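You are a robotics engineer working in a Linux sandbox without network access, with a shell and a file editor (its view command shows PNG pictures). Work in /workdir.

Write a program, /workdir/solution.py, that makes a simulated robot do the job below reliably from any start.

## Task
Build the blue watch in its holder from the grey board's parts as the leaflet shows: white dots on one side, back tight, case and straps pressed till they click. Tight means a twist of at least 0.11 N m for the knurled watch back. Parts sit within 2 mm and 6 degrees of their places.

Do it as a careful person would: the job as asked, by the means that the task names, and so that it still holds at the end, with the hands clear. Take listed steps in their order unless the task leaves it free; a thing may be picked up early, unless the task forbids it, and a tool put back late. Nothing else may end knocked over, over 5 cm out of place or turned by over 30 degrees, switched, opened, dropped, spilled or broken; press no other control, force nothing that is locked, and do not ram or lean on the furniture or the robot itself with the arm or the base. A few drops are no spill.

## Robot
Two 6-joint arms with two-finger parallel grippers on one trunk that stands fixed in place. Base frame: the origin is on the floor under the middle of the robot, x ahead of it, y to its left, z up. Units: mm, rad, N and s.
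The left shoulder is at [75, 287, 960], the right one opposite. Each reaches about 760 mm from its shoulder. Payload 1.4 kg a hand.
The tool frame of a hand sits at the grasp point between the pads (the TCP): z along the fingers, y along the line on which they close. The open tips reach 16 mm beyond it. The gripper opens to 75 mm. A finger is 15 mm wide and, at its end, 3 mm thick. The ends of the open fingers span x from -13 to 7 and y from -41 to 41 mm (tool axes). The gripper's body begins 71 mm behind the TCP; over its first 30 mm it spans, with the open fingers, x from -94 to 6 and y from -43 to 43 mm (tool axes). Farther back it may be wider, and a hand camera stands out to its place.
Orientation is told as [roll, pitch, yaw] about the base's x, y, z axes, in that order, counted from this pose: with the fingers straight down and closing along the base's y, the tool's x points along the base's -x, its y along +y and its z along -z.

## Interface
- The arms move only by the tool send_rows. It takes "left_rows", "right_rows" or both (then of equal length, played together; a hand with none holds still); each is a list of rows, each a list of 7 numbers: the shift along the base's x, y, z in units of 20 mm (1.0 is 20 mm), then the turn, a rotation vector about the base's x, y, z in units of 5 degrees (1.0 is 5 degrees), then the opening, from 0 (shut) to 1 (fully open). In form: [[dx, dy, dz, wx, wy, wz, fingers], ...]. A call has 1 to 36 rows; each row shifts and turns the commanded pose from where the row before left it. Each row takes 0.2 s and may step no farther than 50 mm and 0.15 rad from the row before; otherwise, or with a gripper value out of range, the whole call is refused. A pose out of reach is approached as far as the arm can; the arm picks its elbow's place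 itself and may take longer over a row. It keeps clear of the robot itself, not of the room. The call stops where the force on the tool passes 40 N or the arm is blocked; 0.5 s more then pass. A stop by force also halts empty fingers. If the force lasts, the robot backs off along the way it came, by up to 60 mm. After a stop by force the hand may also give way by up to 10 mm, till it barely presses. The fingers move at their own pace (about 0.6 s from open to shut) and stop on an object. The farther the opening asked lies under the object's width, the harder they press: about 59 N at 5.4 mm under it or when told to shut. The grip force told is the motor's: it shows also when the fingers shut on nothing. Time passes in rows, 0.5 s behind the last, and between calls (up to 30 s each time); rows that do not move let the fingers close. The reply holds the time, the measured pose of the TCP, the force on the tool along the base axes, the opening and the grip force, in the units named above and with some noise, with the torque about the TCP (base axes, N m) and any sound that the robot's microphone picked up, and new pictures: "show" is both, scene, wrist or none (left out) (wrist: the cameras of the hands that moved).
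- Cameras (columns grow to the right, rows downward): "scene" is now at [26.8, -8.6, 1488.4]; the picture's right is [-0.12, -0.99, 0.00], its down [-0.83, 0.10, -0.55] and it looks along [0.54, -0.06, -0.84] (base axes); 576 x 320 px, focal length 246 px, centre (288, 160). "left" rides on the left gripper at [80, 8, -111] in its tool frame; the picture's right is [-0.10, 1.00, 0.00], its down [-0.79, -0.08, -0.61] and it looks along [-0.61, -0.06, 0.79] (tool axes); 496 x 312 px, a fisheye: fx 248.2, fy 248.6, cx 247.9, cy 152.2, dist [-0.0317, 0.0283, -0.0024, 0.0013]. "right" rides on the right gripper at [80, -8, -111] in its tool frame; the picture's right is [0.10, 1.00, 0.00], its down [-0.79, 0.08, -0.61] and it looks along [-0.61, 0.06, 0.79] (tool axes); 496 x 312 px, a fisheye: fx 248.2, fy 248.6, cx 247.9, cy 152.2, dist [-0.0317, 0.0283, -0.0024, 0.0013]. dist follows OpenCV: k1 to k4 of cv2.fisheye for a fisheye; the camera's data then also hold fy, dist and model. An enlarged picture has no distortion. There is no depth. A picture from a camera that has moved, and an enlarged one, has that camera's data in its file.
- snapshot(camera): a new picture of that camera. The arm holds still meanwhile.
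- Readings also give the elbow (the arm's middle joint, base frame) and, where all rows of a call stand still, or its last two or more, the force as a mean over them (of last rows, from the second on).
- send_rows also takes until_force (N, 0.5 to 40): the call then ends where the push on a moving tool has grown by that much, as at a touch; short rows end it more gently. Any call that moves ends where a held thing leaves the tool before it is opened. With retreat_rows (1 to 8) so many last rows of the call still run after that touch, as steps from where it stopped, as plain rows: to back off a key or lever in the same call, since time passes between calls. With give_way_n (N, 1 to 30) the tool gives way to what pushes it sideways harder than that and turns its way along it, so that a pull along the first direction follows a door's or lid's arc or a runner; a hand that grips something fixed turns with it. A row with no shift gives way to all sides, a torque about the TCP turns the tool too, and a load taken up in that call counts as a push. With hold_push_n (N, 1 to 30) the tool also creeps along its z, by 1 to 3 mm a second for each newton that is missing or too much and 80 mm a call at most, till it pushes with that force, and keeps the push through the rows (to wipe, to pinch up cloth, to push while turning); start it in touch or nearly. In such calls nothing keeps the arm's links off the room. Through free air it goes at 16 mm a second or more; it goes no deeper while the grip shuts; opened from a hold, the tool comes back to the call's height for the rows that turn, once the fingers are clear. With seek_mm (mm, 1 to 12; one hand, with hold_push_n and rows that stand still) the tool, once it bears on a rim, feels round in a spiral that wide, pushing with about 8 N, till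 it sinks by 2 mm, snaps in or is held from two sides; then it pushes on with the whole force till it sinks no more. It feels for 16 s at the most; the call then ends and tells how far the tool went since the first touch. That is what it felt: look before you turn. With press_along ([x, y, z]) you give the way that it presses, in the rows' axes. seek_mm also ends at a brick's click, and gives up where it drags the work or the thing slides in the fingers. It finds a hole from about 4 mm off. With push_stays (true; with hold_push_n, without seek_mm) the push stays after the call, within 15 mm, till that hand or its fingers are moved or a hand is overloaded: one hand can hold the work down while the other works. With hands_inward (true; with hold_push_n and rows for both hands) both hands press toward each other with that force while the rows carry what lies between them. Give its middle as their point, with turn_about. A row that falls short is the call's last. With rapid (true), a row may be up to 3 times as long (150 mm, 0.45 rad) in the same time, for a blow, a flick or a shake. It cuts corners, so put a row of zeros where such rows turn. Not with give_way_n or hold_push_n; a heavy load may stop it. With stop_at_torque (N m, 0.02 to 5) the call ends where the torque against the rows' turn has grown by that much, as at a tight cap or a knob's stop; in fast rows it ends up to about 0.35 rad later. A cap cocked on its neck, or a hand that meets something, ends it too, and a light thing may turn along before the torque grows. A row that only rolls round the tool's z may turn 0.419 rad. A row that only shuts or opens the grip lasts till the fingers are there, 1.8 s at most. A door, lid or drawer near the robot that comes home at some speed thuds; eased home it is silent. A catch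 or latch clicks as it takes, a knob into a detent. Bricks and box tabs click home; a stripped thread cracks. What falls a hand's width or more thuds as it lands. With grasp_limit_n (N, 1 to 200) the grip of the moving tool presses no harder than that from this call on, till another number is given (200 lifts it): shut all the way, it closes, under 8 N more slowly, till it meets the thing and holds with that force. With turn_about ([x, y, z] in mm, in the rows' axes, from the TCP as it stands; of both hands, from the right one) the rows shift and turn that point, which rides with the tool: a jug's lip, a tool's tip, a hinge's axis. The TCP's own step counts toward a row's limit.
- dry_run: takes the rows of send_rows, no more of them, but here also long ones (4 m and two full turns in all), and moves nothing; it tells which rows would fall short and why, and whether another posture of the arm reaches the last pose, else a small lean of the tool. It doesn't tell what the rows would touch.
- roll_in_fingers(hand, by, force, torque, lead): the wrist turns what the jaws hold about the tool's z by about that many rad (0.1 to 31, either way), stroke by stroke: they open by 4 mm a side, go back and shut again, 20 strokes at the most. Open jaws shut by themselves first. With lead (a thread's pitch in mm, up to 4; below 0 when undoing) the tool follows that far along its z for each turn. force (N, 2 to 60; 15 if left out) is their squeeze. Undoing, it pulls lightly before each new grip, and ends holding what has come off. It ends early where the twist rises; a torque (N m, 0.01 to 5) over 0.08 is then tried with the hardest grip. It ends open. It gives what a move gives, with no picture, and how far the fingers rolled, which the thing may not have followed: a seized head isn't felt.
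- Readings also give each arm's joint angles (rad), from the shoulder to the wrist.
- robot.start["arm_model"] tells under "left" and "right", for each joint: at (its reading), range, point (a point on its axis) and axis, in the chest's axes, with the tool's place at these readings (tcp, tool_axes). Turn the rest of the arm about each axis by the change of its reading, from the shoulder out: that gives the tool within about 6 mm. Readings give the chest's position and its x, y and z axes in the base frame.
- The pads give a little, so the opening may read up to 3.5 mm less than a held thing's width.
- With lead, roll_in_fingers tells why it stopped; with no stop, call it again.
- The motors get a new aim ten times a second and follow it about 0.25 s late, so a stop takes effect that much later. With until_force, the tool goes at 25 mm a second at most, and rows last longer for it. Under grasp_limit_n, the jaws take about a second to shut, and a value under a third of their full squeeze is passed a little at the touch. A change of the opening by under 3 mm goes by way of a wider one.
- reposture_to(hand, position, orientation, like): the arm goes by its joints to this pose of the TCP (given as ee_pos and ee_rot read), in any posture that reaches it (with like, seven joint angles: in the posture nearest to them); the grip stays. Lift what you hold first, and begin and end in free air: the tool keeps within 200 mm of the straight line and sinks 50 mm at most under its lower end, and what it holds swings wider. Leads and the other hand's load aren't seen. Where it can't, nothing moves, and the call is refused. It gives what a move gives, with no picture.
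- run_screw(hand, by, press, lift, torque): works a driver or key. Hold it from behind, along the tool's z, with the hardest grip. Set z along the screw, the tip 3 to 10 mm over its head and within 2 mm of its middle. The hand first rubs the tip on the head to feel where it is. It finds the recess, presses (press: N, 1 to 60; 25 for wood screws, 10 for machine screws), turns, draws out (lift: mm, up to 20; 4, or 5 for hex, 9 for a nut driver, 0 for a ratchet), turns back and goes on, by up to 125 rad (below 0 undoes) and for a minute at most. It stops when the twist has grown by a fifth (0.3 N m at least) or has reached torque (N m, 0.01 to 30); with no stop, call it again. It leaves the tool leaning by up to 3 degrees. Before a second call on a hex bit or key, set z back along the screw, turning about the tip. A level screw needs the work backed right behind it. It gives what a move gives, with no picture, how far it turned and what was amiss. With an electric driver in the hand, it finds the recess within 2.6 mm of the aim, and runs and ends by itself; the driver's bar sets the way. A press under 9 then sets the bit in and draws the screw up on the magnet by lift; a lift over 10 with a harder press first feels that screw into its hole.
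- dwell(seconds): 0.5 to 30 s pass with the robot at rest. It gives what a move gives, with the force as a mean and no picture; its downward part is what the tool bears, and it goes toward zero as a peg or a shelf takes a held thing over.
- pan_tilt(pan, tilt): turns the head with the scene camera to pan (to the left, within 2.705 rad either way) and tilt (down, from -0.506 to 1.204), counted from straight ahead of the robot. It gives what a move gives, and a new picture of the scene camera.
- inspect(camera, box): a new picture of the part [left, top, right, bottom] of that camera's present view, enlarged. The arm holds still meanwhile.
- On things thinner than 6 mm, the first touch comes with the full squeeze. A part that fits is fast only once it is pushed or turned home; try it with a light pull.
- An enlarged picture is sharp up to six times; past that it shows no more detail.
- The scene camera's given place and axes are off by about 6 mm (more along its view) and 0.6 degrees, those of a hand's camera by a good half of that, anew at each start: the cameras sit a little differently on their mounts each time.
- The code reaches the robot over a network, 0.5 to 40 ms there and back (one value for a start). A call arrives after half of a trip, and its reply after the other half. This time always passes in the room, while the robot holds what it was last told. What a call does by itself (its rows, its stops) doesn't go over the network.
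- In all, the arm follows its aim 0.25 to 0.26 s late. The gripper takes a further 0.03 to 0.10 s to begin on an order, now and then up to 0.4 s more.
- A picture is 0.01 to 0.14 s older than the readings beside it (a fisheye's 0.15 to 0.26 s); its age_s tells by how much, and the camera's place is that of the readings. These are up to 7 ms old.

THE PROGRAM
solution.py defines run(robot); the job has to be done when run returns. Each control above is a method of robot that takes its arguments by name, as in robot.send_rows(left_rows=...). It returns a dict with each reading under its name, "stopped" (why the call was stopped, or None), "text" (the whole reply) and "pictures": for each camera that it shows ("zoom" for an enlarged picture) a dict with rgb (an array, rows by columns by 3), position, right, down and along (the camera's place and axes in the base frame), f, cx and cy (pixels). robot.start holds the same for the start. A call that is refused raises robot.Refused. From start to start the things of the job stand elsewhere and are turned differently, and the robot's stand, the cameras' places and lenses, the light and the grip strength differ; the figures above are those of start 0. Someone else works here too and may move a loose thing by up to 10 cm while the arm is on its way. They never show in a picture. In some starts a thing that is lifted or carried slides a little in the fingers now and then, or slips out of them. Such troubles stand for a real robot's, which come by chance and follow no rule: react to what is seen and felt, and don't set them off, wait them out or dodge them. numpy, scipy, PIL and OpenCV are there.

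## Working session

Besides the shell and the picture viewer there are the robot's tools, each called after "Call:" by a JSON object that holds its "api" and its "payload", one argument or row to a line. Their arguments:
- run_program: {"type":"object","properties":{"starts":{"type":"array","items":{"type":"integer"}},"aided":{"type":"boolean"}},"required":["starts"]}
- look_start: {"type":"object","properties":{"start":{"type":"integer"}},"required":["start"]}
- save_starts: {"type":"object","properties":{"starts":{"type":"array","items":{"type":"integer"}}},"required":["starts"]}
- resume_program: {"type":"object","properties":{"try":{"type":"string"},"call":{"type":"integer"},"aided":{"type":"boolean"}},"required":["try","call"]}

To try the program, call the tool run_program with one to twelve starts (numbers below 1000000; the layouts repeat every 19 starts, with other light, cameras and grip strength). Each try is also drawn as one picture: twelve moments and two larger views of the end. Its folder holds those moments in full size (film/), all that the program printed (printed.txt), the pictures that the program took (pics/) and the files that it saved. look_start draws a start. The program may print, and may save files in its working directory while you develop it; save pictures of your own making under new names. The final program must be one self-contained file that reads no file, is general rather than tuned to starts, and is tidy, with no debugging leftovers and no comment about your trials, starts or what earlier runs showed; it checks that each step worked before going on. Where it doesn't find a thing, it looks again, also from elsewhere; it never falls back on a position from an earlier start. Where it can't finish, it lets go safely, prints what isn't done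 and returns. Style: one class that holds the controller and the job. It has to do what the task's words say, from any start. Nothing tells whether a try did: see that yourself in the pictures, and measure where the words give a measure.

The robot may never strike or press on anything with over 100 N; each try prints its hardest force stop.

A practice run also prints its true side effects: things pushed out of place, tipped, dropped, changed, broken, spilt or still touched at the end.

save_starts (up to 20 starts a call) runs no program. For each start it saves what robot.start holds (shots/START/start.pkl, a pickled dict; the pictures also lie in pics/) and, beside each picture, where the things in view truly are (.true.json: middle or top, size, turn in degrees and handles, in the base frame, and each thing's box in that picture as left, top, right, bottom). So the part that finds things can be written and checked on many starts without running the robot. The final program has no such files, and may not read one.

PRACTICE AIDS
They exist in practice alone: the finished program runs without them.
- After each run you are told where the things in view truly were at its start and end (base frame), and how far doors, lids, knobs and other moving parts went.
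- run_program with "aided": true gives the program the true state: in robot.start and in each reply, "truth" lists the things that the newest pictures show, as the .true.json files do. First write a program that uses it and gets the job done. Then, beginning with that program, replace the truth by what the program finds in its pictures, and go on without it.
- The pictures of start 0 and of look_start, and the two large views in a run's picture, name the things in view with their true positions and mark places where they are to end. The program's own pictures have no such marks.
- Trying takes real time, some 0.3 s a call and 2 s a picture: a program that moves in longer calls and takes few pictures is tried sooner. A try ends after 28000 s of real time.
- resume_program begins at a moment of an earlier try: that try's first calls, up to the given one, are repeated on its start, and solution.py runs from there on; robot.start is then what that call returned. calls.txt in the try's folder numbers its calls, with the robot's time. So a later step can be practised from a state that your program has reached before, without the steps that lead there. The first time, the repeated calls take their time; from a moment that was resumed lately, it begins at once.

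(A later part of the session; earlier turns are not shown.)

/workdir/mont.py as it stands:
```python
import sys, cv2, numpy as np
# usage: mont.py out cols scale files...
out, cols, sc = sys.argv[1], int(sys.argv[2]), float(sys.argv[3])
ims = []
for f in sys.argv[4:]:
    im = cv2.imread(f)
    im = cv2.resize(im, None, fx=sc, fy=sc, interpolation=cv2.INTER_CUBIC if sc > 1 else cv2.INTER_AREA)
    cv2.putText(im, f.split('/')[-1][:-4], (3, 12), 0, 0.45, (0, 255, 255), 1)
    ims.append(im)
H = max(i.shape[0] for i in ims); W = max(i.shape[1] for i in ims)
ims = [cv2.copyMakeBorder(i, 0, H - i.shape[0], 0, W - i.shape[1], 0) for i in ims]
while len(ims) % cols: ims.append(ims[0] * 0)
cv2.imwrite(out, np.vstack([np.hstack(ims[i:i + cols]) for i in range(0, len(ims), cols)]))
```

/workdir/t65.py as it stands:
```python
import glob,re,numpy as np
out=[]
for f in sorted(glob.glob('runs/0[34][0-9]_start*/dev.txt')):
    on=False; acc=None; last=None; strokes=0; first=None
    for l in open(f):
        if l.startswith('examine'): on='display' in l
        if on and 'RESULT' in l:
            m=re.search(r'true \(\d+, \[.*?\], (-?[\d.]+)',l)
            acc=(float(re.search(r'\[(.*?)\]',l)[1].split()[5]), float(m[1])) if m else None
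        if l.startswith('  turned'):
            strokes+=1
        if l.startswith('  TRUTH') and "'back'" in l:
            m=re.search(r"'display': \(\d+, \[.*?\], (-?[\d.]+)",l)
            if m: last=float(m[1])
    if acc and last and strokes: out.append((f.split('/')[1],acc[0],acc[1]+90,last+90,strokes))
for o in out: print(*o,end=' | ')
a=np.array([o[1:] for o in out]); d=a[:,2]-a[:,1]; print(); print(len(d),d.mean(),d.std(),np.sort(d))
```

Call:
{"api": "run_program", "payload": {
  "starts": [116,117,118,119,120,121,122,123,124,125,126,127],
  "aided": true
}}

```text
start 116: the program ran to its end; ended at 1236 s after 850 calls; force stops 0; side effects: none; picture: runs/051_start116/film.png
truly, at the start (base frame, mm): orange bezel middle [510.0, -40.0, 797.0], turned -90.0 degrees; round display board middle [510.0, -210.0, 798.0], turned -90.0 degrees; yellow retaining ring middle [443.0, -40.0, 797.0], turned -90.0 degrees; blue watch case middle [477.0, -375.0, 786.0], turned -160.0 degrees; knurled watch back middle [443.0, -115.0, 798.0], turned -90.0 degrees; buckle strap middle [443.0, -199.0, 797.0], turned -90.0 degrees; holed strap middle [393.0, -152.0, 797.0], turned 90.0 degrees; watch holder middle [410.0, 160.0, 793.0], turned -90.0 degrees; watch kit board middle [455.0, -125.0, 787.0], turned -90.0 degrees; watch leaflet middle [596.0, 244.0, 913.0], turned -87.0 degrees
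truly, at the end (base frame, mm): orange bezel middle [410.0, 160.0, 798.0], turned -149.0 degrees; round display board middle [410.0, 160.0, 802.0], turned -88.0 degrees; blue watch case middle [410.0, 160.0, 803.0], turned -90.0 degrees; knurled watch back middle [410.0, 160.0, 810.0], turned 47.0 degrees; buckle strap middle [410.0, 93.0, 806.0], turned -90.0 degrees; holed strap middle [411.0, 239.0, 806.0], turned -91.0 degrees; watch holder middle [410.0, 160.0, 793.0], turned -90.0 degrees; watch leaflet middle [596.0, 244.0, 913.0], turned -87.0 degrees; test jig power switch middle [645.0, 641.0, 827.0], slid to 0.0 (shut 0.0, open 12.0)
truly, parts that move: test jig power switch slides from 0 (shut) to 12 (open) mm: 0 at the start, 0 to 0 on the way, 0 at the end; bottom gift box lid turns from 0 (shut) to 150 (open) degrees: -0 at the start, -0 to -0 on the way, -0 at the end; press ram slides from 0 (shut) to 42 (open) mm: 0 at the start, 0 to 0 on the way, 0 at the end; press lever turns from 0 (shut) to 90 (open) degrees: -0 at the start, -0 to -0 on the way, -0 at the end
The watch is built.

start 117: the program ran to its end; ended at 1544 s after 1032 calls; force stops 0; side effects: none; picture: runs/051_start117/film.png
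truly, at the start (base frame, mm): orange bezel middle [563.0, -102.0, 797.0], turned -95.0 degrees; round display board middle [549.0, -272.0, 798.0], turned -95.0 degrees; blue watch case middle [458.0, -87.0, 795.0], turned 5.0 degrees; knurled watch back middle [490.0, -172.0, 798.0], turned -95.0 degrees; buckle strap middle [483.0, -256.0, 797.0], turned -95.0 degrees; holed strap middle [437.0, -205.0, 797.0], turned 85.0 degrees; watch kit board middle [501.0, -183.0, 787.0], turned -95.0 degrees; watch holder middle [460.0, 160.0, 793.0], turned -90.0 degrees; case back middle [680.0, -270.0, 785.0], turned -90.0 degrees; circuit board middle [685.0, -205.0, 790.0], turned -55.0 degrees; open watch head middle [685.0, -205.0, 789.0], turned -90.0 degrees; smudged case back middle [680.0, -318.0, 785.0], turned -90.0 degrees; circuit board middle [690.0, -150.0, 790.0], turned -90.0 degrees; open watch head middle [690.0, -150.0, 789.0], turned -90.0 degrees
truly, at the end (base frame, mm): orange bezel middle [460.0, 160.0, 798.0], turned 88.0 degrees; round display board middle [460.0, 160.0, 802.0], turned -88.0 degrees; blue watch case middle [460.0, 160.0, 803.0], turned -91.0 degrees; knurled watch back middle [460.0, 160.0, 810.0], turned 89.0 degrees; buckle strap middle [460.0, 94.0, 806.0], turned -90.0 degrees; holed strap middle [461.0, 239.0, 806.0], turned -90.0 degrees; watch holder middle [460.0, 160.0, 793.0], turned -90.0 degrees
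truly, parts that move: bottom gift box lid turns from 0 (shut) to 150 (open) degrees: -0 at the start, -0 to -0 on the way, -0 at the end; top gift box lid turns from 0 (shut) to 150 (open) degrees: -0 at the start, -0 to -0 on the way, -0 at the end
The watch is built.

start 118: the program ran to its end; ended at 1326 s after 891 calls; force stops 0; side effects: none; picture: runs/051_start118/film.png
truly, at the start (base frame, mm): orange bezel middle [494.0, -42.0, 797.0], turned -80.0 degrees; round display board middle [522.0, -210.0, 798.0], turned -80.0 degrees; yellow retaining ring middle [428.0, -53.0, 797.0], turned -80.0 degrees; blue watch case middle [362.0, -53.0, 792.0], turned 144.0 degrees; knurled watch back middle [440.0, -127.0, 798.0], turned -80.0 degrees; buckle strap middle [454.0, -211.0, 797.0], turned -80.0 degrees; holed strap middle [397.0, -172.0, 797.0], turned 100.0 degrees; watch holder middle [410.0, 210.0, 793.0], turned -90.0 degrees; watch kit board middle [454.0, -135.0, 787.0], turned -80.0 degrees
truly, at the end (base frame, mm): orange bezel middle [410.0, 210.0, 798.0], turned -135.0 degrees; yellow retaining ring middle [410.0, 210.0, 804.0], turned -120.0 degrees; blue watch case middle [410.0, 210.0, 803.0], turned -90.0 degrees; knurled watch back middle [410.0, 210.0, 810.0], turned -91.0 degrees; buckle strap middle [410.0, 144.0, 806.0], turned -90.0 degrees; holed strap middle [409.0, 289.0, 806.0], turned -89.0 degrees; watch holder middle [410.0, 210.0, 793.0], turned -90.0 degrees; watch leaflet middle [606.0, 335.0, 913.0], turned -81.0 degrees
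truly, parts that move: bottom gift box lid turns from 0 (shut) to 150 (open) degrees: -0 at the start, -0 to -0 on the way, -0 at the end; top gift box lid turns from 0 (shut) to 150 (open) degrees: -0 at the start, -0 to -0 on the way, -0 at the end
The watch is built.

start 119: the program ran to its end; ended at 1461 s after 1017 calls; force stops 0; side effects: none; picture: runs/051_start119/film.png
truly, at the start (base frame, mm): orange bezel middle [557.0, -149.0, 797.0], turned -90.0 degrees; round display board middle [556.0, -319.0, 798.0], turned -90.0 degrees; yellow retaining ring middle [490.0, -148.0, 797.0], turned -90.0 degrees; blue watch case middle [414.0, -341.0, 792.0], turned 103.0 degrees; knurled watch back middle [489.0, -223.0, 798.0], turned -90.0 degrees; buckle strap middle [489.0, -307.0, 797.0], turned -90.0 degrees; holed strap middle [439.0, -260.0, 797.0], turned 90.0 degrees; watch holder middle [460.0, 110.0, 793.0], turned -90.0 degrees; watch kit board middle [501.0, -233.0, 787.0], turned -90.0 degrees; watch leaflet middle [671.0, 178.0, 913.0], turned -95.0 degrees
truly, at the end (base frame, mm): orange bezel middle [460.0, 110.0, 798.0], turned -106.0 degrees; round display board middle [460.0, 110.0, 802.0], turned -89.0 degrees; blue watch case middle [460.0, 110.0, 803.0], turned -90.0 degrees; knurled watch back middle [460.0, 110.0, 810.0], turned -31.0 degrees; buckle strap middle [459.0, 44.0, 806.0], turned -91.0 degrees; holed strap middle [461.0, 189.0, 806.0], turned -91.0 degrees
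truly, parts that move: bottom gift box lid turns from 0 (shut) to 150 (open) degrees: -0 at the start, -0 to -0 on the way, -0 at the end; top gift box lid turns from 0 (shut) to 150 (open) degrees: -0 at the start, -0 to -0 on the way, -0 at the end; press ram slides from 0 (shut) to 42 (open) mm: 0 at the start, 0 to 0 on the way, 0 at the end
The watch is built.

start 120: the program ran to its end; ended at 1611 s after 1067 calls; force stops 0; side effects: none; picture: runs/051_start120/film.png
truly, at the start (base frame, mm): orange bezel middle [528.0, -136.0, 797.0], turned -90.0 degrees; round display board middle [529.0, -306.0, 798.0], turned -90.0 degrees; yellow retaining ring middle [461.0, -137.0, 797.0], turned -90.0 degrees; blue watch case middle [463.0, -427.0, 786.0], turned 135.0 degrees; knurled watch back middle [462.0, -212.0, 798.0], turned -90.0 degrees; buckle strap middle [462.0, -296.0, 797.0], turned -90.0 degrees; holed strap middle [412.0, -249.0, 797.0], turned 90.0 degrees; watch holder middle [410.0, 60.0, 793.0], turned -90.0 degrees; watch kit board middle [474.0, -222.0, 787.0], turned -90.0 degrees; watch leaflet middle [623.0, 175.0, 913.0], turned -88.0 degrees
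truly, at the end (base frame, mm): orange bezel middle [410.0, 59.0, 798.0], turned 77.0 degrees; round display board middle [410.0, 59.0, 802.0], turned -87.0 degrees; blue watch case middle [410.0, 59.0, 803.0], turned -89.0 degrees; knurled watch back middle [410.0, 59.0, 810.0], turned 137.0 degrees; buckle strap middle [411.0, -7.0, 806.0], turned -89.0 degrees; holed strap middle [409.0, 138.0, 806.0], turned -90.0 degrees; test jig power switch middle [645.0, 541.0, 827.0], slid to 0.0 (shut 0.0, open 12.0); watch kit board middle [473.0, -222.0, 787.0], turned -90.0 degrees
truly, parts that move: test jig power switch slides from 0 (shut) to 12 (open) mm: 0 at the start, 0 to 0 on the way, 0 at the end; test jig erase button slides from 0 (shut) to 2 (open) mm: -0 at the start, -0 to -0 on the way, -0 at the end; bottom gift box lid turns from 0 (shut) to 150 (open) degrees: -0 at the start, -0 to -0 on the way, -0 at the end; top gift box lid turns from 0 (shut) to 150 (open) degrees: -0 at the start, -0 to -0 on the way, -0 at the end
Looking again, since the buckle strap is not where it was.
Looking again, since the holed strap slipped out of the left hand.
The watch is built.

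start 121: the program ran to its end; ended at 1755 s after 1145 calls; force stops 0; side effects: none; picture: runs/051_start121/film.png
truly, at the start (base frame, mm): orange bezel middle [556.0, -96.0, 797.0], turned -91.0 degrees; round display board middle [553.0, -266.0, 798.0], turned -91.0 degrees; blue watch case middle [570.0, -437.0, 786.0], turned 37.0 degrees; knurled watch back middle [488.0, -170.0, 798.0], turned -91.0 degrees; buckle strap middle [486.0, -254.0, 797.0], turned -91.0 degrees; holed strap middle [437.0, -206.0, 797.0], turned 89.0 degrees; watch holder middle [460.0, 110.0, 793.0], turned -90.0 degrees; watch kit board middle [499.0, -180.0, 787.0], turned -91.0 degrees; watch leaflet middle [641.0, 193.0, 913.0], turned -87.0 degrees; circuit board middle [685.0, -255.0, 790.0], turned -55.0 degrees; open watch head middle [685.0, -255.0, 789.0], turned -90.0 degrees; case back middle [680.0, -320.0, 785.0], turned -90.0 degrees; circuit board middle [690.0, -200.0, 790.0], turned -90.0 degrees; open watch head middle [690.0, -200.0, 789.0], turned -90.0 degrees; smudged case back middle [680.0, -368.0, 785.0], turned -90.0 degrees
truly, at the end (base frame, mm): orange bezel middle [460.0, 110.0, 798.0], turned -135.0 degrees; round display board middle [460.0, 110.0, 802.0], turned -91.0 degrees; blue watch case middle [460.0, 110.0, 803.0], turned -91.0 degrees; knurled watch back middle [460.0, 110.0, 810.0], turned -120.0 degrees; buckle strap middle [460.0, 44.0, 806.0], turned -89.0 degrees; holed strap middle [460.0, 189.0, 806.0], turned -90.0 degrees
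truly, parts that move: top gift box lid turns from 0 (shut) to 150 (open) degrees: -0 at the start, -0 to -0 on the way, -0 at the end; press ram slides from 0 (shut) to 42 (open) mm: 0 at the start, 0 to 0 on the way, 0 at the end
Looking again, since the left hand missed the holed strap.
The watch is built.

start 122: the program ran to its end; ended at 1490 s after 1058 calls; force stops 0; side effects: none; picture: runs/051_start122/film.png
truly, at the start (base frame, mm): orange bezel middle [551.0, 21.0, 797.0], turned -90.0 degrees; round display board middle [552.0, -149.0, 798.0], turned -90.0 degrees; yellow retaining ring middle [484.0, 21.0, 797.0], turned -90.0 degrees; blue watch case middle [545.0, -248.0, 786.0], turned 56.0 degrees; knurled watch back middle [484.0, -54.0, 798.0], turned -90.0 degrees; buckle strap middle [485.0, -138.0, 797.0], turned -90.0 degrees; holed strap middle [435.0, -91.0, 797.0], turned 90.0 degrees; watch holder middle [460.0, 210.0, 793.0], turned -90.0 degrees; watch kit board middle [496.0, -64.0, 787.0], turned -90.0 degrees; watch leaflet middle [646.0, 341.0, 913.0], turned -80.0 degrees
truly, at the end (base frame, mm): orange bezel middle [456.0, 211.0, 798.0], turned -146.0 degrees; round display board middle [456.0, 211.0, 802.0], turned -90.0 degrees; yellow retaining ring middle [456.0, 211.0, 804.0], turned -116.0 degrees; blue watch case middle [456.0, 211.0, 803.0], turned -88.0 degrees; knurled watch back middle [456.0, 211.0, 810.0], turned 47.0 degrees; buckle strap middle [458.0, 145.0, 806.0], turned -89.0 degrees; holed strap middle [453.0, 290.0, 806.0], turned -88.0 degrees; watch holder middle [456.0, 211.0, 793.0], turned -88.0 degrees; watch leaflet middle [646.0, 341.0, 913.0], turned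 -80.0 degrees
truly, parts that move: bottom gift box lid turns from 0 (shut) to 150 (open) degrees: -0 at the start, -0 to -0 on the way, -0 at the end; top gift box lid turns from 0 (shut) to 150 (open) degrees: -0 at the start, -0 to -0 on the way, -0 at the end; press ram slides from 0 (shut) to 42 (open) mm: 0 at the start, 0 to 0 on the way, 0 at the end; press lever turns from 0 (shut) to 90 (open) degrees: -0 at the start, -0 to -0 on the way, -0 at the end
Looking again, since the holder is not where it was.
The watch is built.

start 123: the program ran to its end; ended at 1630 s after 1067 calls; force stops 0; side effects: none; picture: runs/051_start123/film.png
truly, at the start (base frame, mm): orange bezel middle [565.0, -126.0, 797.0], turned -85.0 degrees; round display board middle [579.0, -295.0, 798.0], turned -85.0 degrees; yellow retaining ring middle [499.0, -131.0, 797.0], turned -85.0 degrees; blue watch case middle [421.0, -284.0, 791.0], turned 58.0 degrees; knurled watch back middle [505.0, -206.0, 798.0], turned -85.0 degrees; buckle strap middle [511.0, -290.0, 797.0], turned -85.0 degrees; holed strap middle [458.0, -247.0, 797.0], turned 95.0 degrees; watch holder middle [460.0, 110.0, 793.0], turned -90.0 degrees; watch leaflet middle [643.0, 165.0, 913.0], turned -80.0 degrees; watch kit board middle [517.0, -215.0, 787.0], turned -85.0 degrees
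truly, at the end (base frame, mm): orange bezel middle [460.0, 111.0, 798.0], turned -105.0 degrees; blue watch case middle [460.0, 111.0, 803.0], turned -90.0 degrees; knurled watch back middle [460.0, 111.0, 810.0], turned 103.0 degrees; buckle strap middle [459.0, 44.0, 806.0], turned -90.0 degrees; holed strap middle [460.0, 190.0, 806.0], turned -90.0 degrees
truly, parts that move: top gift box lid turns from 0 (shut) to 150 (open) degrees: -0 at the start, -0 to -0 on the way, -0 at the end
Looking again, since the bezel is not where it was.
The watch is built.

start 124: the program ran to its end; ended at 1352 s after 906 calls; force stops 0; side effects: none; picture: runs/051_start124/film.png
truly, at the start (base frame, mm): orange bezel middle [512.0, -148.0, 797.0], turned -89.0 degrees; round display board middle [516.0, -318.0, 798.0], turned -89.0 degrees; yellow retaining ring middle [445.0, -149.0, 797.0], turned -89.0 degrees; blue watch case middle [356.0, -219.0, 791.0], turned -62.0 degrees; knurled watch back middle [447.0, -224.0, 798.0], turned -89.0 degrees; buckle strap middle [449.0, -309.0, 797.0], turned -89.0 degrees; holed strap middle [398.0, -263.0, 797.0], turned 91.0 degrees; watch holder middle [410.0, 110.0, 793.0], turned -90.0 degrees; watch kit board middle [459.0, -234.0, 787.0], turned -89.0 degrees; watch leaflet middle [582.0, 220.0, 913.0], turned -94.0 degrees; circuit board middle [635.0, -255.0, 790.0], turned -55.0 degrees; open watch head middle [635.0, -255.0, 789.0], turned -90.0 degrees; case back middle [630.0, -320.0, 785.0], turned -90.0 degrees; circuit board middle [640.0, -200.0, 790.0], turned -90.0 degrees; open watch head middle [640.0, -200.0, 789.0], turned -90.0 degrees; smudged case back middle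 [630.0, -368.0, 785.0], turned -90.0 degrees
truly, at the end (base frame, mm): orange bezel middle [410.0, 111.0, 798.0], turned -163.0 degrees; round display board middle [410.0, 111.0, 802.0], turned -90.0 degrees; yellow retaining ring middle [410.0, 111.0, 804.0], turned 121.0 degrees; blue watch case middle [410.0, 111.0, 803.0], turned -89.0 degrees; knurled watch back middle [410.0, 111.0, 810.0], turned 1.0 degrees; buckle strap middle [411.0, 45.0, 806.0], turned -89.0 degrees; holed strap middle [411.0, 190.0, 806.0], turned -92.0 degrees; watch kit board middle [459.0, -234.0, 787.0], turned -89.0 degrees; test jig power switch middle [645.0, 591.0, 827.0], slid to 0.0 (shut 0.0, open 12.0)
truly, parts that move: test jig power switch slides from 0 (shut) to 12 (open) mm: 0 at the start, 0 to 0 on the way, 0 at the end; top gift box lid turns from 0 (shut) to 150 (open) degrees: -0 at the start, -0 to -0 on the way, -0 at the end
The watch is built.

start 125: the program ran to its end; ended at 1287 s after 862 calls; force stops 0; side effects: none; picture: runs/051_start125/film.png
truly, at the start (base frame, mm): orange bezel middle [555.0, -44.0, 797.0], turned -87.0 degrees; round display board middle [563.0, -214.0, 798.0], turned -87.0 degrees; yellow retaining ring middle [488.0, -47.0, 797.0], turned -87.0 degrees; blue watch case middle [425.0, -365.0, 786.0], turned -121.0 degrees; knurled watch back middle [492.0, -122.0, 798.0], turned -87.0 degrees; buckle strap middle [495.0, -206.0, 797.0], turned -87.0 degrees; holed strap middle [443.0, -161.0, 797.0], turned 93.0 degrees; watch holder middle [460.0, 160.0, 793.0], turned -90.0 degrees; watch leaflet middle [663.0, 255.0, 913.0], turned -84.0 degrees; watch kit board middle [504.0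, -131.0, 787.0], turned -87.0 degrees
truly, at the end (base frame, mm): orange bezel middle [460.0, 160.0, 798.0], turned -179.0 degrees; round display board middle [459.0, 160.0, 802.0], turned -89.0 degrees; blue watch case middle [460.0, 160.0, 803.0], turned -90.0 degrees; knurled watch back middle [460.0, 160.0, 810.0], turned -105.0 degrees; buckle strap middle [460.0, 94.0, 806.0], turned -89.0 degrees; holed strap middle [459.0, 239.0, 806.0], turned -89.0 degrees; watch holder middle [460.0, 160.0, 793.0], turned -90.0 degrees
truly, parts that move: bottom gift box lid turns from 0 (shut) to 150 (open) degrees: -0 at the start, -0 to -0 on the way, -0 at the end; top gift box lid turns from 0 (shut) to 150 (open) degrees: -0 at the start, -0 to -0 on the way, -0 at the end; press ram slides from 0 (shut) to 42 (open) mm: 0 at the start, 0 to 0 on the way, 0 at the end
The watch is built.

start 126: the program ran to its end; ended at 2157 s after 1318 calls; force stops 0; side effects: none; picture: runs/051_start126/film.png
truly, at the start (base frame, mm): orange bezel middle [559.0, -183.0, 797.0], turned -88.0 degrees; round display board middle [565.0, -353.0, 798.0], turned -88.0 degrees; blue watch case middle [602.0, -545.0, 786.0], turned -176.0 degrees; knurled watch back middle [495.0, -260.0, 798.0], turned -88.0 degrees; buckle strap middle [498.0, -344.0, 797.0], turned -88.0 degrees; holed strap middle [446.0, -299.0, 797.0], turned 92.0 degrees; watch holder middle [460.0, 10.0, 793.0], turned -90.0 degrees; watch kit board middle [507.0, -270.0, 787.0], turned -88.0 degrees; circuit board middle [685.0, -355.0, 790.0], turned -55.0 degrees; watch leaflet middle [659.0, 137.0, 913.0], turned -98.0 degrees; open watch head middle [685.0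, -355.0, 789.0], turned -90.0 degrees; circuit board middle [690.0, -300.0, 790.0], turned -90.0 degrees; open watch head middle [690.0, -300.0, 789.0], turned -90.0 degrees; case back middle [680.0, -420.0, 785.0], turned -90.0 degrees
truly, at the end (base frame, mm): orange bezel middle [460.0, 10.0, 798.0], turned 102.0 degrees; blue watch case middle [460.0, 10.0, 803.0], turned -91.0 degrees; knurled watch back middle [460.0, 10.0, 810.0], turned -32.0 degrees; buckle strap middle [459.0, -57.0, 806.0], turned -90.0 degrees; holed strap middle [461.0, 98.0, 805.0], turned -91.0 degrees; watch holder middle [460.0, 10.0, 793.0], turned -90.0 degrees; watch leaflet middle [659.0, 137.0, 913.0], turned -98.0 degrees; build list middle [710.0, 93.0, 780.0]; watch kit board middle [507.0, -270.0, 787.0], turned -88.0 degrees; antistatic brush middle [719.0, -225.0, 786.0], turned 0.0 degrees; circuit board middle [690.0, -300.0, 790.0], turned -90.0 degrees; open watch head middle [690.0, -300.0, 789.0], turned -90.0 degrees; circuit board middle [873.0, -9.0, 795.0], turned -90.0 degrees; circuit board middle [877.0, 35.0, 795.0], turned -90.0 degrees
truly, parts that move: top gift box lid turns from 0 (shut) to 150 (open) degrees: -0 at the start, -0 to -0 on the way, -0 at the end; test jig power switch slides from 0 (shut) to 12 (open) mm: 0 at the start, 0 to 0 on the way, 0 at the end; press ram slides from 0 (shut) to 42 (open) mm: 0 at the start, 0 to 0 on the way, 0 at the end; test jig test button slides from 0 (shut) to 2 (open) mm: -0 at the start, -0 to -0 on the way, -0 at the end
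Looking again, since the left hand missed the holed strap.
Looking again, since the holder is not where it was.
Looking again, since the holder is not where it was.
Looking again, since the holder is not where it was.
Looking again, since the holder is not where it was.
Looking again, since the holder is not where it was.
dev abort

start 127: the program ran to its end; ended at 1634 s after 1102 calls; force stops 0; side effects: none; picture: runs/051_start127/film.png
truly, at the start (base frame, mm): orange bezel middle [551.0, -79.0, 797.0], turned -94.0 degrees; round display board middle [539.0, -248.0, 798.0], turned -94.0 degrees; yellow retaining ring middle [484.0, -74.0, 797.0], turned -94.0 degrees; blue watch case middle [402.0, -269.0, 792.0], turned 48.0 degrees; knurled watch back middle [479.0, -149.0, 798.0], turned -94.0 degrees; buckle strap middle [472.0, -233.0, 797.0], turned -94.0 degrees; holed strap middle [426.0, -182.0, 797.0], turned 86.0 degrees; watch holder middle [460.0, 160.0, 793.0], turned -90.0 degrees; watch kit board middle [490.0, -160.0, 787.0], turned -94.0 degrees
truly, at the end (base frame, mm): orange bezel middle [460.0, 161.0, 798.0], turned -59.0 degrees; blue watch case middle [460.0, 161.0, 803.0], turned -89.0 degrees; knurled watch back middle [460.0, 161.0, 810.0], turned -28.0 degrees; buckle strap middle [461.0, 95.0, 806.0], turned -89.0 degrees; holed strap middle [460.0, 240.0, 806.0], turned -90.0 degrees; watch holder middle [460.0, 160.0, 793.0], turned -90.0 degrees
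truly, parts that move: top gift box lid turns from 0 (shut) to 150 (open) degrees: -0 at the start, -0 to -0 on the way, -0 at the end
Looking again, since the holed strap slipped out of the left hand.
The watch is built.
```

```bash
cd /workdir && cp tmp/final_048.py solution.py; cat s.sh; f=runs/051_start126/dev.txt; n=$(grep -n 'missed the holed' $f | head -1 | cut -d: -f1); tail -n +$((n-22)) $f | grep -v 'plan ' | cut -c1-200 | head -130
```

```text
#!/bin/bash
# s.sh run [from-regex] [n lines] : compact log
grep -vE 'search|shot|plan |  fingers|errors|^calibrate|^survey|moved in|TRUTH|settle|  seen|^mount' runs/$1/dev.txt | awk -v p="${2:-.}" '$0~p{f=1} f' | head -${3:-60} | sed -E 's/ +/ /g; s/stopped: //; s/\[ /[/g' | cut -c1-${4:-190}
take right holed strap @call 936 t=1423.9 real 1733
   [103] search holed strap n=49 r=25 score 2.47 [ 464.61 -253.5   791.73] rpy[-0.4  2.1  2.2] moved [ 3.06 -0.09 -2.29] 1.1s
   [104] search holed strap n=9 r=8 score 2.52 [ 461.88 -252.87  793.77] rpy[-0.1  0.7  2.3] moved [ 0.33  0.54 -0.25] 0.2s
  settle True in 1: miss [ 0.9   0.06 -0.83  0.35 -0.5  -0.23] F 0.2
  settle True in 1: miss [ 0.56  0.53 -0.3   0.4  -0.04  0.11] F 0.2
  held [46.02  0.   16.89] rpy[-179.6    0.1   89.9] w 17.7 60.3 tool [ 466.99 -298.85  858.  ] rpy[ -0.1  -0.4 -87.8] true (949, [446.0, -299.0, 846.0], 92.0, 13)
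put_down @call 949 t=1444.9 real 1754
   [105] search holed strap n=1 r=2.5 score 2.26 [407.51 -43.4  809.84] rpy[  -1.1    1.  -179.9] moved [-0.17  1.03  0.17] 0.1s
  release [410.95 -40.42 783.13] rpy[  -0.2    0.5 -179.6] F 1.1
  moved in release [-0.   0.1 -0.   0.1 -0.1  0. ]
   [106] search holed strap n=1 r=15 score 2.12 [413.35 -42.97 780.01] rpy[   0.    -0.  -179.5] moved [ 2.4  -2.55  0.01] 0.1s
  bearings [44.77 -5.17 -8.59]
take left holed strap @call 968 t=1482.4 real 1793
   [107] search holed strap n=49 r=25 score 2.20 [421.6  -65.44 778.66] rpy[ -0.6  -0.6 179.3] moved [  8.26 -22.46  -1.34] 2.2s
   [108] search holed strap n=9 r=8 score 2.55 [414.38 -64.4  781.54] rpy[  0.4  -0.4 179.7] moved [ 0.78 -6.96  1.53] 0.5s
  settle False in 2: miss [ 0.42 -3.82 -7.4  -0.07  0.04 -0.42] F 5.6
PRINT Looking again, since the left hand missed the holed strap.
survey @call 982 t=1507.3 real 1823
   [109] search holder n=60 r=(200, 400) score 1.76 [475.7    8.53 781.9 ] rpy[ 0.  -0.3 -0. ] moved [-44.3    8.53   0.2 ] 2.1s
   [110] search holder n=65 r=15 score 1.87 [475.72   8.8  782.54] rpy[ 0.1 -0.   0.2] moved [0.02 0.27 0.65] 1.9s
   [110] search holder n=65 r=15 score 1.47 [475.67   8.78 782.6 ] rpy[  -0.2    0.  -179.7] moved [-0.02  0.25  0.7 ] 2.1s
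   [109] search board n=60 r=(200, 400) score 2.10 [ 524.82 -271.36  780.01] rpy[ 0.1 -0.3  2.1] moved [   4.82 -271.36    0.01] 1.0s
   [111] search board n=65 r=15 score 2.13 [ 525.44 -271.49  779.1 ] rpy[ 0.  -0.4  2.1] moved [ 0.62 -0.13 -0.91] 1.1s
   [111] search board n=65 r=15 score 1.67 [ 525.53 -271.52  779.  ] rpy[  -0.     0.5 -177.8] moved [ 0.71 -0.15 -1.01] 0.9s
   [109] search leaflet n=13 r=(100, 200) score 1.71 [582.47 148.27 783.46] rpy[ -0.9 -54.3  -7.8] moved [16.21 49.46  1.76] 0.3s
  scene error 8.5 [476.26   8.81 781.7 ] rpy[0.  0.  0.2] [ 524.8  -271.16  780.  ] rpy[0.  0.  2.1]
calibrate left @call 991 t=1521.3 real 1852
   fingers [ 0.64  0.09 -1.01] 0.85
   [112] search holder n=135 r=40 score 1.80 [449.29  21.34 791.18] rpy[2.7 7.5 5.3] moved [-26.97  12.53   9.48] 6.4s
  errors [-13.57   4.82 -17.2   -6.87   0.08  -5.37] mount [  79.24    7.45 -104.55]
calibrate right @call 998 t=1553.2 real 1880
   fingers [ 0.09  0.04 -0.18] 0.88
   [113] search board n=135 r=40 score 2.25 [ 520.27 -267.27  788.37] rpy[ 0.5 -5.4 -1.3] moved [-4.52  3.89  8.37] 2.9s
  errors [38.88 -3.33 -2.1   5.5   0.82  3.35] mount [  85.74   -6.52 -111.12]
   [114] search holed strap n=1 r=8 score 0.64 [ 459.12 -254.78  794.01] rpy[-0.  -0.   2.4] moved [-2.97 -1.28  0.01] 0.1s
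spot holed strap @call 1006 t=1570.8 real 1899
   [115] search holed strap n=36 r=(155, 290) score 2.11 [420.62 -71.68 782.95] rpy[  0.   -0.  179.4] moved [-94.18 199.47  -0.05] 0.6s
mount holed strap @call 1007 t=1570.8 real 1900
take right holed strap @call 1007 t=1570.8 real 1901
   [116] search holed strap n=49 r=25 score 2.49 [418.44 -71.37 781.62] rpy[ -1.2   1.  179. ] moved [-3.85  0.62  1.62] 1.9s
   [117] search holed strap n=9 r=8 score 2.56 [421.7  -71.47 780.37] rpy[ -0.9   0.2 179.1] moved [-0.59  0.52  0.37] 0.4s
  settle True in 2: miss [-0.52  0.39 -0.32  0.67 -0.39  0.13] F 0.2
  settle False in 23: miss [0.9  2.23 0.41 0.4  0.21 0.14] F 4.9
  held [44.21  0.   15.25] rpy[-175.6    0.1   89.8] w 17.5 60.2 tool [418.62 -27.31 863.82] rpy[-0.3 -4.6 88.9] true (1050, [406.0, -22.0, 845.0], -91.0, 1)
put_down @call 1050 t=1628.6 real 1960
   [118] search holed strap n=1 r=2.5 score 2.21 [407.15 -43.56 809.77] rpy[   0.3   -0.3 -180. ] moved [-0.09  1.5   0.86] 0.0s
  release [406.2  -44.81 782.97] rpy[  0.3   0.2 180. ] F -0.2
  moved in release [ 1.2  1.4 -0.  -0.1  0.1  0. ]
   [119] search holed strap n=1 r=15 score 2.09 [411.26 -47.64 780.02] rpy[  -0.    0. -180.] moved [ 5.07 -2.84  0.02] 0.0s
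  bearings [43.94 -6.17 -5.05]
take right holed strap @call 1070 t=1659.7 real 1996
   [120] search holed strap n=49 r=25 score 2.46 [412.29 -48.81 779.73] rpy[  -1.     1.5 -179.9] moved [ 1.02 -1.16 -0.28] 2.1s
   [121] search holed strap n=9 r=8 score 2.48 [410.64 -48.43 780.87] rpy[ -0.7   0.8 179.8] moved [-0.63 -0.79  0.85] 0.6s
  settle True in 1: miss [ 1.08 -0.25  1.61  0.29  0.28 -0.2 ] F -0.2
  settle True in 5: miss [ 0.46  0.14 -0.28  0.26  0.68 -0.2 ] F 0.9
  held [44.93  0.   17.1 ] rpy[179.7   0.6  90.2] w 17.5 59.9 tool [411.6   -4.72 862.48] rpy[-0.6  0.2 90. ] true (1090, [395.0, 1.0, 847.0], -90.0, 0)
put_down @call 1090 t=1695.4 real 2032
   [122] search holed strap n=1 r=2.5 score 2.30 [406.16 -42.74 809.87] rpy[  0.4  -0.3 179.9] moved [-0.19  1.59 -0.3 ] 0.1s
  release [408.1  -43.12 781.45] rpy[  0.3   0.9 179.9] F -0.4
  moved in release [ 2.5  1.8  0.4  0.5 -0.6  0.1]
   [123] search holed strap n=1 r=15 score 2.15 [407.69 -42.16 779.99] rpy[  0.  -0. 180.] moved [-0.41  0.96 -0.01] 0.1s
  bearings [43.53 -5.21 -6.51]
take right holed strap @call 1109 t=1726.4 real 2066
   [124] search holed strap n=49 r=25 score 2.48 [408.86 -43.52 778.32] rpy[ -1.2   1.4 179.7] moved [ 1.17 -1.35 -1.67] 2.1s
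   [125] search holed strap n=9 r=8 score 2.48 [407.3  -43.74 779.72] rpy[ -0.7   0.2 179.7] moved [-0.39 -1.58 -0.27] 0.6s
  settle True in 9: miss [ 0.07  0.54  0.1   0.52 -0.23  0.08] F -0.4
  settle True in 13: miss [-0.18 -0.41 -0.65 -0.45  0.39 -0.2 ] F 3.0
  held [43.79  0.   17.35] rpy[180.   -0.2  90.2] w 17.8 60.0 tool [406.85  -1.87 858.89] rpy[ 0.2  0.1 90. ] true (1144, [389.0, 5.0, 845.0], -90.0, 1)
put_down @call 1144 t=1776.7 real 2114
   [126] search holed strap n=1 r=2.5 score 2.33 [407.77 -47.93 811.04] rpy[  -0.2   -0.4 -179.8] moved [-0.13 -0.8   0.38] 0.1s
  release [411.11 -43.87 780.52] rpy[  -0.5   -0.  -179.8] F -0.2
  moved in release [ 0.3  0.2 -0.   0.1 -0.1 -0. ]
   [127] search holed strap n=1 r=15 score 2.13 [409.85 -42.05 780.  ] rpy[   0.    -0.  -179.4] moved [-1.26  1.82  0.  ] 0.0s
  bearings [42.27 -3.39 -7.02]
take left holed strap @call 1162 t=1806.0 real 2143
   [128] search holed strap n=49 r=25 score 2.50 [406.09 -52.94 764.94] rpy[   4.4    2.8 -179.4] moved [ -3.75 -10.89 -15.07] 2.2s
   [129] search holed strap n=9 r=8 score 2.48 [402.47 -51.62 766.64] rpy[   4.1    3.3 -179.5] moved [-3.62  1.32  1.71] 0.5s
  settle True in 1: miss [ 0.49 -0.21  0.36  0.71 -0.19  0.01] F 0.8
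  settle True in 1: miss [-0.24 -0.03 -0.18  0.75 -0.15 -0.04] F 3.0
  held [ 3.92  0.   17.94] rpy[159.    0.2 -90. ] w 18.8 60.3 tool [403.8  -47.53 861.54] rpy[  4.  -25.2 -91.2] true (1181, [397.0, 6.0, 860.0], -91.0, 3)
drop_in holed strap @call 1181 t=1837.5 real 2173
   [130] search None n=7 r=15 score 0.40 [474.61  22.91 778.81] rpy[-0.2  0.2  0.6] moved [-1.65 14.1  -2.89] 0.2s
   [130] search holder n=3 r=15 score 1.43 [475.29  16.39 775.72] rpy[-0.3  0.1  0.5] moved [-0.97  7.58 -5.98] 0.3s
   [130] search holed strap n=1 r=2.5 score 2.14 [476.37  31.64 827.63] rpy[  0.3  -2.  178. ] moved [-0.02  1.34  2.43] 0.0s
  seen [-0.2  -9.32 24.78 -0.21  2.04 -1.44] case [-0.   -0.35  0.  ] rpy[ 0.   0.  -0.7]
  settle True in 5: miss [ 0.63 -0.32  1.06 -0.29 -0.11 -0.2 ] F -1.4
   [131] search None n=1 r=5 score 0.44 [474.26  10.36 781.72] rpy[-0.1 -0.   0.5] moved [-2.    1.54  0.02] 0.0s
   [131] search holder n=1 r=5 score 1.34 [474.4    6.76 781.54] rpy[ 0.1 -0.4  0.7] moved [-1.86 -2.06 -0.16] 0.3s
   [131] search holed strap n=1 r=2.5 score 2.05 [478.03  44.14 810.6 ] rpy[ -0.3  -1.4 179.5] moved [-0.04  0.01  0.13] 0.1s
  seen [1.46 3.18 7.75 0.28 1.37 0.02] case [-0.   -0.35  0.  ] rpy[ 0.   0.  -0.7]
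  settle True in 5: miss [ 0.22 -0.23  0.05  1.46 -0.74  0.55] F -0.7
   [132] search None n=1 r=5 score 0.49 [475.93   8.82 781.71] rpy[ 0.  -0.1  0.2] moved [-0.33  0.01  0.01] 0.0s
   [132] search holder n=1 r=5 score 1.35 [475.83   9.82 782.26] rpy[-0.  -0.6  0.3] moved [-0.43  1.    0.56] 0.3s
   [132] search holed strap n=1 r=2.5 score 2.04 [477.25  39.83 809.08] rpy[  1.2  -1.4 178.9] moved [-0.01 -0.01 -0.12] 0.1s
  seen [ 0.68 -1.13  6.23 -1.2   1.45 -0.5 ] case [-0.   -0.35  0.  ] rpy[ 0.   0.  -0.7]
  settle True in 1: miss [-0.16  0.2   0.67  1.05 -1.55  0.75] F -0.1
   [133] search None n=1 r=5 score 0.41 [476.51  10.77 781.69] rpy[-0.   0.   0.3] moved [ 0.25  1.96 -0.01] 0.0s
   [133] search holder n=1 r=5 score 1.37 [476.62   8.86 781.34] rpy[-0.1 -0.5  0.2] moved [ 0.36  0.05 -0.36] 0.3s
   [133] search holed strap n=1 r=2.5 score 2.03 [476.65  40.88 809.66] rpy[  1.   -2.1 178.7] moved [0.02 0.02 0.05] 0.1s
  seen [ 0.08 -0.07  6.81 -0.95  2.09 -0.78] case [-0.   -0.35  0.  ] rpy[ 0.   0.  -0.7]
  release [476.65  40.88 809.66] rpy[  1.   -2.1 178.7] F -0.1
  moved in release [ 0.9 -1.   1.  -0.1 -0.3  0.1]
examine holed strap @call 1201 t=1859.2 real 2201
   [134] search holder n=3 r=12 score 1.29 [472.62  10.38 775.12] rpy[-0.6  0.2  0.4] moved [-3.64  1.57 -6.58] 0.5s
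PRINT Looking again, since the holder is not where it was.
survey @call 1209 t=1869.8 real 2210
   [135] search holder n=60 r=(200, 400) score 1.56 [475.45   8.39 781.84] rpy[ 0.  -0.4  0.2] moved [-44.55   8.39   0.14] 2.4s
   [136] search holder n=65 r=15 score 1.64 [475.78   8.83 782.33] rpy[-0.1 -0.3  0.1] moved [0.33 0.44 0.5 ] 3.1s
   [136] search holder n=65 r=15 score 1.35 [486.36   6.05 766.64] rpy[  -0.4    2.3 -179.6] moved [ 10.91  -2.35 -15.2 ] 2.8s
   [135] search board n=60 r=(200, 400) score 2.10 [ 524.82 -271.37  780.01] rpy[ 0.1 -0.3  2.1] moved [   4.82 -271.37    0.01] 1.5s
   [137] search board n=65 r=15 score 2.13 [ 525.43 -271.5   779.13] rpy[ 0.  -0.4  2.1] moved [ 0.61 -0.13 -0.89] 1.5s
   [137] search board n=65 r=15 score 1.67 [ 525.51 -271.52  779.03] rpy[  -0.     0.5 -177.8] moved [ 0.69 -0.15 -0.98] 1.7s
   [135] search leaflet n=13 r=(100, 200) score 1.71 [582.45 148.29 783.52] rpy[ -0.8 -54.2  -7.9] moved [16.26 49.45  1.82] 0.6s
  scene error 8.3 [476.19   8.84 781.7 ] rpy[0.  0.  0.1] [ 524.82 -271.2   780.  ] rpy[0.  0.  2.1]
calibrate left @call 1216 t=1880.7 real 2241
   fingers [-0.52 -0.04  0.82] 0.85
   [138] search holder n=135 r=40 score 1.71 [449.45  22.5  792.98] rpy[3.6 8.7 5.4] moved [-26.74  13.66  11.28] 7.0s
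  errors [-20.25   8.97 -21.56  -8.28  -0.12  -5.47] mount [  78.72    7.41 -103.73]
calibrate right @call 1223 t=1916.3 real 2274
   fingers [-0.06  0.    0.07] 0.87
   [139] search board n=135 r=40 score 2.25 [ 520.77 -267.51  788.77] rpy[ 0.5 -5.6 -1.3] moved [-4.05  3.69  8.77] 2.6s
  errors [39.52 -3.03 -2.21  5.69  0.77  3.29] mount [  85.68   -6.52 -111.05]
mount holed strap @call 1230 t=1932.6 real 2297
examine holed strap @call 1230 t=1932.6 real 2297
   [140] search holder n=3 r=12 score 1.19 [464.52  17.54 775.93] rpy[ 0.1 -0.1  0.3] moved [-11.67   8.69  -5.77] 0.3s
PRINT Looking again, since the holder is not where it was.
survey @call 1237 t=1944.6 real 2310
  call 1238 send_rows t=1946.3 stopped: None {'left hand out of reach, approached as fa': 'row 4 (row 4: joint 4 at its end (1 is at the shoulder); short by 11.0 mm and 0.0 rad)'} [2.1, -0.9, -0.5]
  call 1239 send_rows t=1947.3 stopped: None {'left hand out of reach, approached as fa': 'row 2 (row 2: joint 4 at its end (1 is at the shoulder); short by 10.0 mm and 0.017 rad)'} [1.8, -1.1, 0.3]
  call 1240 send_rows t=1948.0 stopped: None {'left hand out of reach, approached as fa': 'row 1 (row 1: joint 4 at its end (1 is at the shoulder); short by 5.0 mm and 0.0 rad)'} [1.4, -1.6, -0.2]
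```

```bash
cd /workdir && f=runs/051_start122/dev.txt; n=$(grep -n 'holder is not' $f | head -1 | cut -d: -f1); head -n $((n+3)) $f | tail -45 | cut -c1-220; python3 t65.py | tr '|' '\n' | grep 051
```

```text
   [93] search closed case n=1 r=3 score 1.51 [461.81 202.35 796.86] rpy[-0. -0. -0.] moved [-0.47 -0.41  0.01] 0.1s
  seen  case [-0.47 -0.41  0.  ] rpy[ 0.   0.  -0.1]
   [92, 93] search buckle strap n=2 r=1.5 score 1.93 [461.84 170.26 803.29] rpy[ 0.3  0.  -1.1] moved [ 0.04  0.42 -0.96] 0.1s
  RESULT True [ 0.   0.4  0.4  0.3  0.  -1.1] true (831, [459.0, 143.0, 806.0], -91.0, 0)
  TRUTH {'holder': (831, [460.0, 210.0, 793.0], -90.0, 0), 'bezel': (831, [460.0, 210.0, 798.0], -147.0, 0), 'case': (831, [460.0, 210.0, 803.0], -90.0, 0), 'display': (831, [460.0, 210.0, 802.0], -92.0, 0), 'ring': (831
mount holed strap @call 831 t=1143.0 real 1487
  plan left inf
  plan right 3.4
take right holed strap @call 835 t=1154.2 real 1496
  plan right 3.4
   [94] search holed strap n=49 r=25 score 2.66 [434.2  -50.27 788.16] rpy[ 0.8 -0.1  0.5] moved [-3.36  1.39 -5.87] 1.3s
  plan right 3.3
   [95] search holed strap n=9 r=8 score 2.66 [437.81 -53.05 794.24] rpy[ 0.4 -0.2  0.4] moved [ 0.24 -1.38  0.21] 0.3s
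  settle True in 1: miss [ 0.41 -0.05 -0.62  0.88 -0.36 -0.1 ] F 0.1
  settle True in 1: miss [-0.63 -0.57  0.03  0.5   0.4  -0.1 ] F 0.0
  held [-35.57   0.    35.62] rpy[155.6  -0.2 -89.8] w 17.8 50.0 tool [435.8  -98.48 854.73] rpy[ -0.2 -24.2  90.6] true (850, [435.0, -91.0, 845.0], 90.0, 6)
put_down @call 850 t=1178.3 real 1521
   [96] search holed strap n=1 r=2.5 score 2.58 [395.29 186.68 810.42] rpy[ 0.6 -2.7  0.2] moved [0.14 0.25 0.6 ] 0.0s
  release [392.27 187.66 778.84] rpy[-0.3 -0.2  0.2] F -0.5
  moved in release [-0.1  1.1  0.4 -0.   0.1  0. ]
   [97] search holed strap n=1 r=15 score 2.02 [393.62 185.98 780.01] rpy[ 0.   0.  -0.2] moved [ 1.35 -1.68  0.01] 0.1s
  bearings [ 18.16 -11.17  -8.45]
  plan left 0.0
take left holed strap @call 870 t=1214.7 real 1556
  plan left 0.0
   [98] search holed strap n=49 r=25 score 2.67 [393.38 187.77 779.19] rpy[ 1.8  0.3 -0.3] moved [-0.24  1.79 -0.82] 2.3s
  plan left 0.0
   [99] search holed strap n=9 r=8 score 2.66 [393.61 185.82 780.15] rpy[ 1.4  0.4 -0. ] moved [-0.01 -0.16  0.14] 0.4s
  settle True in 3: miss [-0.16  0.3   1.09 -0.32 -0.43 -0.16] F 0.4
  settle True in 1: miss [ 0.24  0.21 -0.68 -0.25 -0.09 -0.21] F 1.0
  held [-1.79  0.   17.52] rpy[179.7  -0.2 -89.9] w 19.0 49.9 tool [393.16 185.51 858.98] rpy[ 0.2 -0.4 90. ] true (888, [391.0, 152.0, 820.0], 90.0, 27)
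drop_in holed strap @call 888 t=1241.4 real 1584
   [100] search None n=7 r=15 score 0.78 [470.05 206.65 782.05] rpy[ 0.2 -0.6 -1.7] moved [7.77 3.89 0.35] 0.2s
   [100] search holed strap n=1 r=2.5 score 1.74 [453.12 230.19 822.78] rpy[   1.7   -0.7 -175.7] moved [-0.3   2.88  0.2 ] 0.0s
  seen [-8.7  -4.66 19.93 -1.77  0.67  4.36] case [-0.47 -0.41  0.  ] rpy[ 0.   0.  -0.1]
   [101] search None n=1 r=5 score 0.77 [462.28 202.63 781.68] rpy[-0.   0.1  0.1] moved [-0.01 -0.13 -0.02] 0.0s
   [101] search holed strap n=1 r=2.5 score 1.85 [453.21 230.2  822.68] rpy[   1.6   -0.3 -175.4] moved [ 0.15 -0.09 -0.11] 0.0s
  seen [-8.61 -4.64 19.83 -1.56  0.21  4.59] case [-0.47 -0.41  0.  ] rpy[ 0.   0.  -0.1]
  settle False in 12: miss [-6.25  0.83 -0.84 -0.59  0.49  0.41] F 2.2
   [102] search None n=1 r=5 score 0.23 [460.06 201.14 781.69] rpy[ 0.1 -0.   0.1] moved [-2.22 -1.62 -0.01] 0.0s
   [102] search holder n=1 r=5 score 0.90 [457.81 203.9  782.31] rpy[-0.   0.  -0.1] moved [-4.48  1.14  0.61] 0.3s
PRINT Looking again, since the holder is not where it was.
survey @call 918 t=1276.7 real 1646
   [103] search holder n=60 r=(200, 400) score 1.72 [458.31 203.78 781.86] rpy[ 0.1 -0.2  2.2] moved [-61.69 203.78   0.16] 1.9s
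   [104] search holder n=65 r=15 score 1.80 [458.54 204.05 781.89] rpy[0.  0.3 2.2] moved [0.23 0.27 0.03] 2.2s
```

```bash
cd /workdir && d=runs/051_start126/v; python3 mont.py tmp/m.jpg 3 0.85 $d/130.jpg $d/133.jpg $d/134.jpg $d/140.jpg $d/138.jpg $d/107.jpg; grep -n 'search holder n=3\|search holder n=1 ' runs/051_start126/dev.txt | sed -E 's/.*\[([0-9]+)\] search holder.*score ([0-9.]+).*/\1:\2/' | tr '\n' ' '; echo; tail -n 42 runs/051_start126/dev.txt | grep -v 'search board\|search leaflet\|fingers\|n=65\|n=60' | cut -c1-200
```

```text
14:2.25 15:2.24 16:2.22 17:1.98 18:2.21 25:2.17 26:2.26 27:2.26 28:2.27 29:2.24 30:2.27 31:1.84 32:2.26 33:2.23 34:2.10 35:1.95 36:2.25 43:1.98 44:2.21 45:2.07 46:1.85 47:2.26 54:2.26 55:2.23 56:2.26 57:1.93 58:2.27 65:1.88 66:2.27 67:2.27 68:2.25 69:2.27 70:2.25 71:1.83 72:2.26 73:2.09 74:2.12 75:1.99 76:2.13 77:2.11 78:2.09 79:2.13 80:2.11 81:2.11 82:2.12 83:2.11 84:2.12 85:1.82 86:2.27 97:1.82 98:2.18 101:1.80 102:2.25 130:1.43 131:1.34 132:1.35 133:1.37 134:1.29 140:1.19 146:1.09 152:1.02 158:1.22 
  scene error 8.3 [476.21   8.83 781.7 ] rpy[0.  0.  0.1] [ 524.82 -271.23  780.  ] rpy[0.  0.  2.1]
calibrate left @call 1274 t=2027.0 real 2469
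   [150] search holder n=135 r=40 score 1.72 [453.63   5.14 771.32] rpy[-3.3 -3.1  5. ] moved [-22.58  -3.68 -10.38] 5.9s
  errors [ 49.48 -16.53  14.96   5.22  -0.36  -4.94] mount [  78.71    7.39 -103.71]
calibrate right @call 1279 t=2059.3 real 2511
  errors [38.54 -3.08 -2.02  5.49  0.87  3.43] mount [  85.66   -6.52 -111.03]
mount holed strap @call 1287 t=2077.0 real 2544
examine holed strap @call 1287 t=2077.0 real 2544
   [152] search holder n=3 r=12 score 1.02 [484.67   9.32 785.61] rpy[ 0.6 -0.1 -1.4] moved [8.46 0.5  3.91] 0.3s
PRINT Looking again, since the holder is not where it was.
survey @call 1291 t=2087.1 real 2563
  scene error 8.3 [476.21   8.84 781.7 ] rpy[0.  0.  0.1] [ 524.82 -271.22  780.  ] rpy[0.  0.  2.1]
calibrate left @call 1300 t=2100.8 real 2607
   [156] search holder n=135 r=40 score 1.70 [449.03  22.26 792.82] rpy[3.6 8.6 5.4] moved [-27.18  13.42  11.12] 5.2s
  errors [-19.36   9.3  -21.06  -8.19  -0.16  -5.43] mount [  78.56    7.4  -103.48]
calibrate right @call 1307 t=2131.6 real 2650
  errors [39.02 -2.52 -2.14  5.55  0.89  3.48] mount [  85.67   -6.52 -111.03]
mount holed strap @call 1314 t=2147.8 real 2681
examine holed strap @call 1314 t=2147.8 real 2681
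   [158] search holder n=3 r=12 score 1.22 [464.99  12.86 777.8 ] rpy[-0.3 -0.7  1.3] moved [-11.22   4.02  -3.9 ] 0.5s
PRINT Looking again, since the holder is not where it was.
ABORT
```

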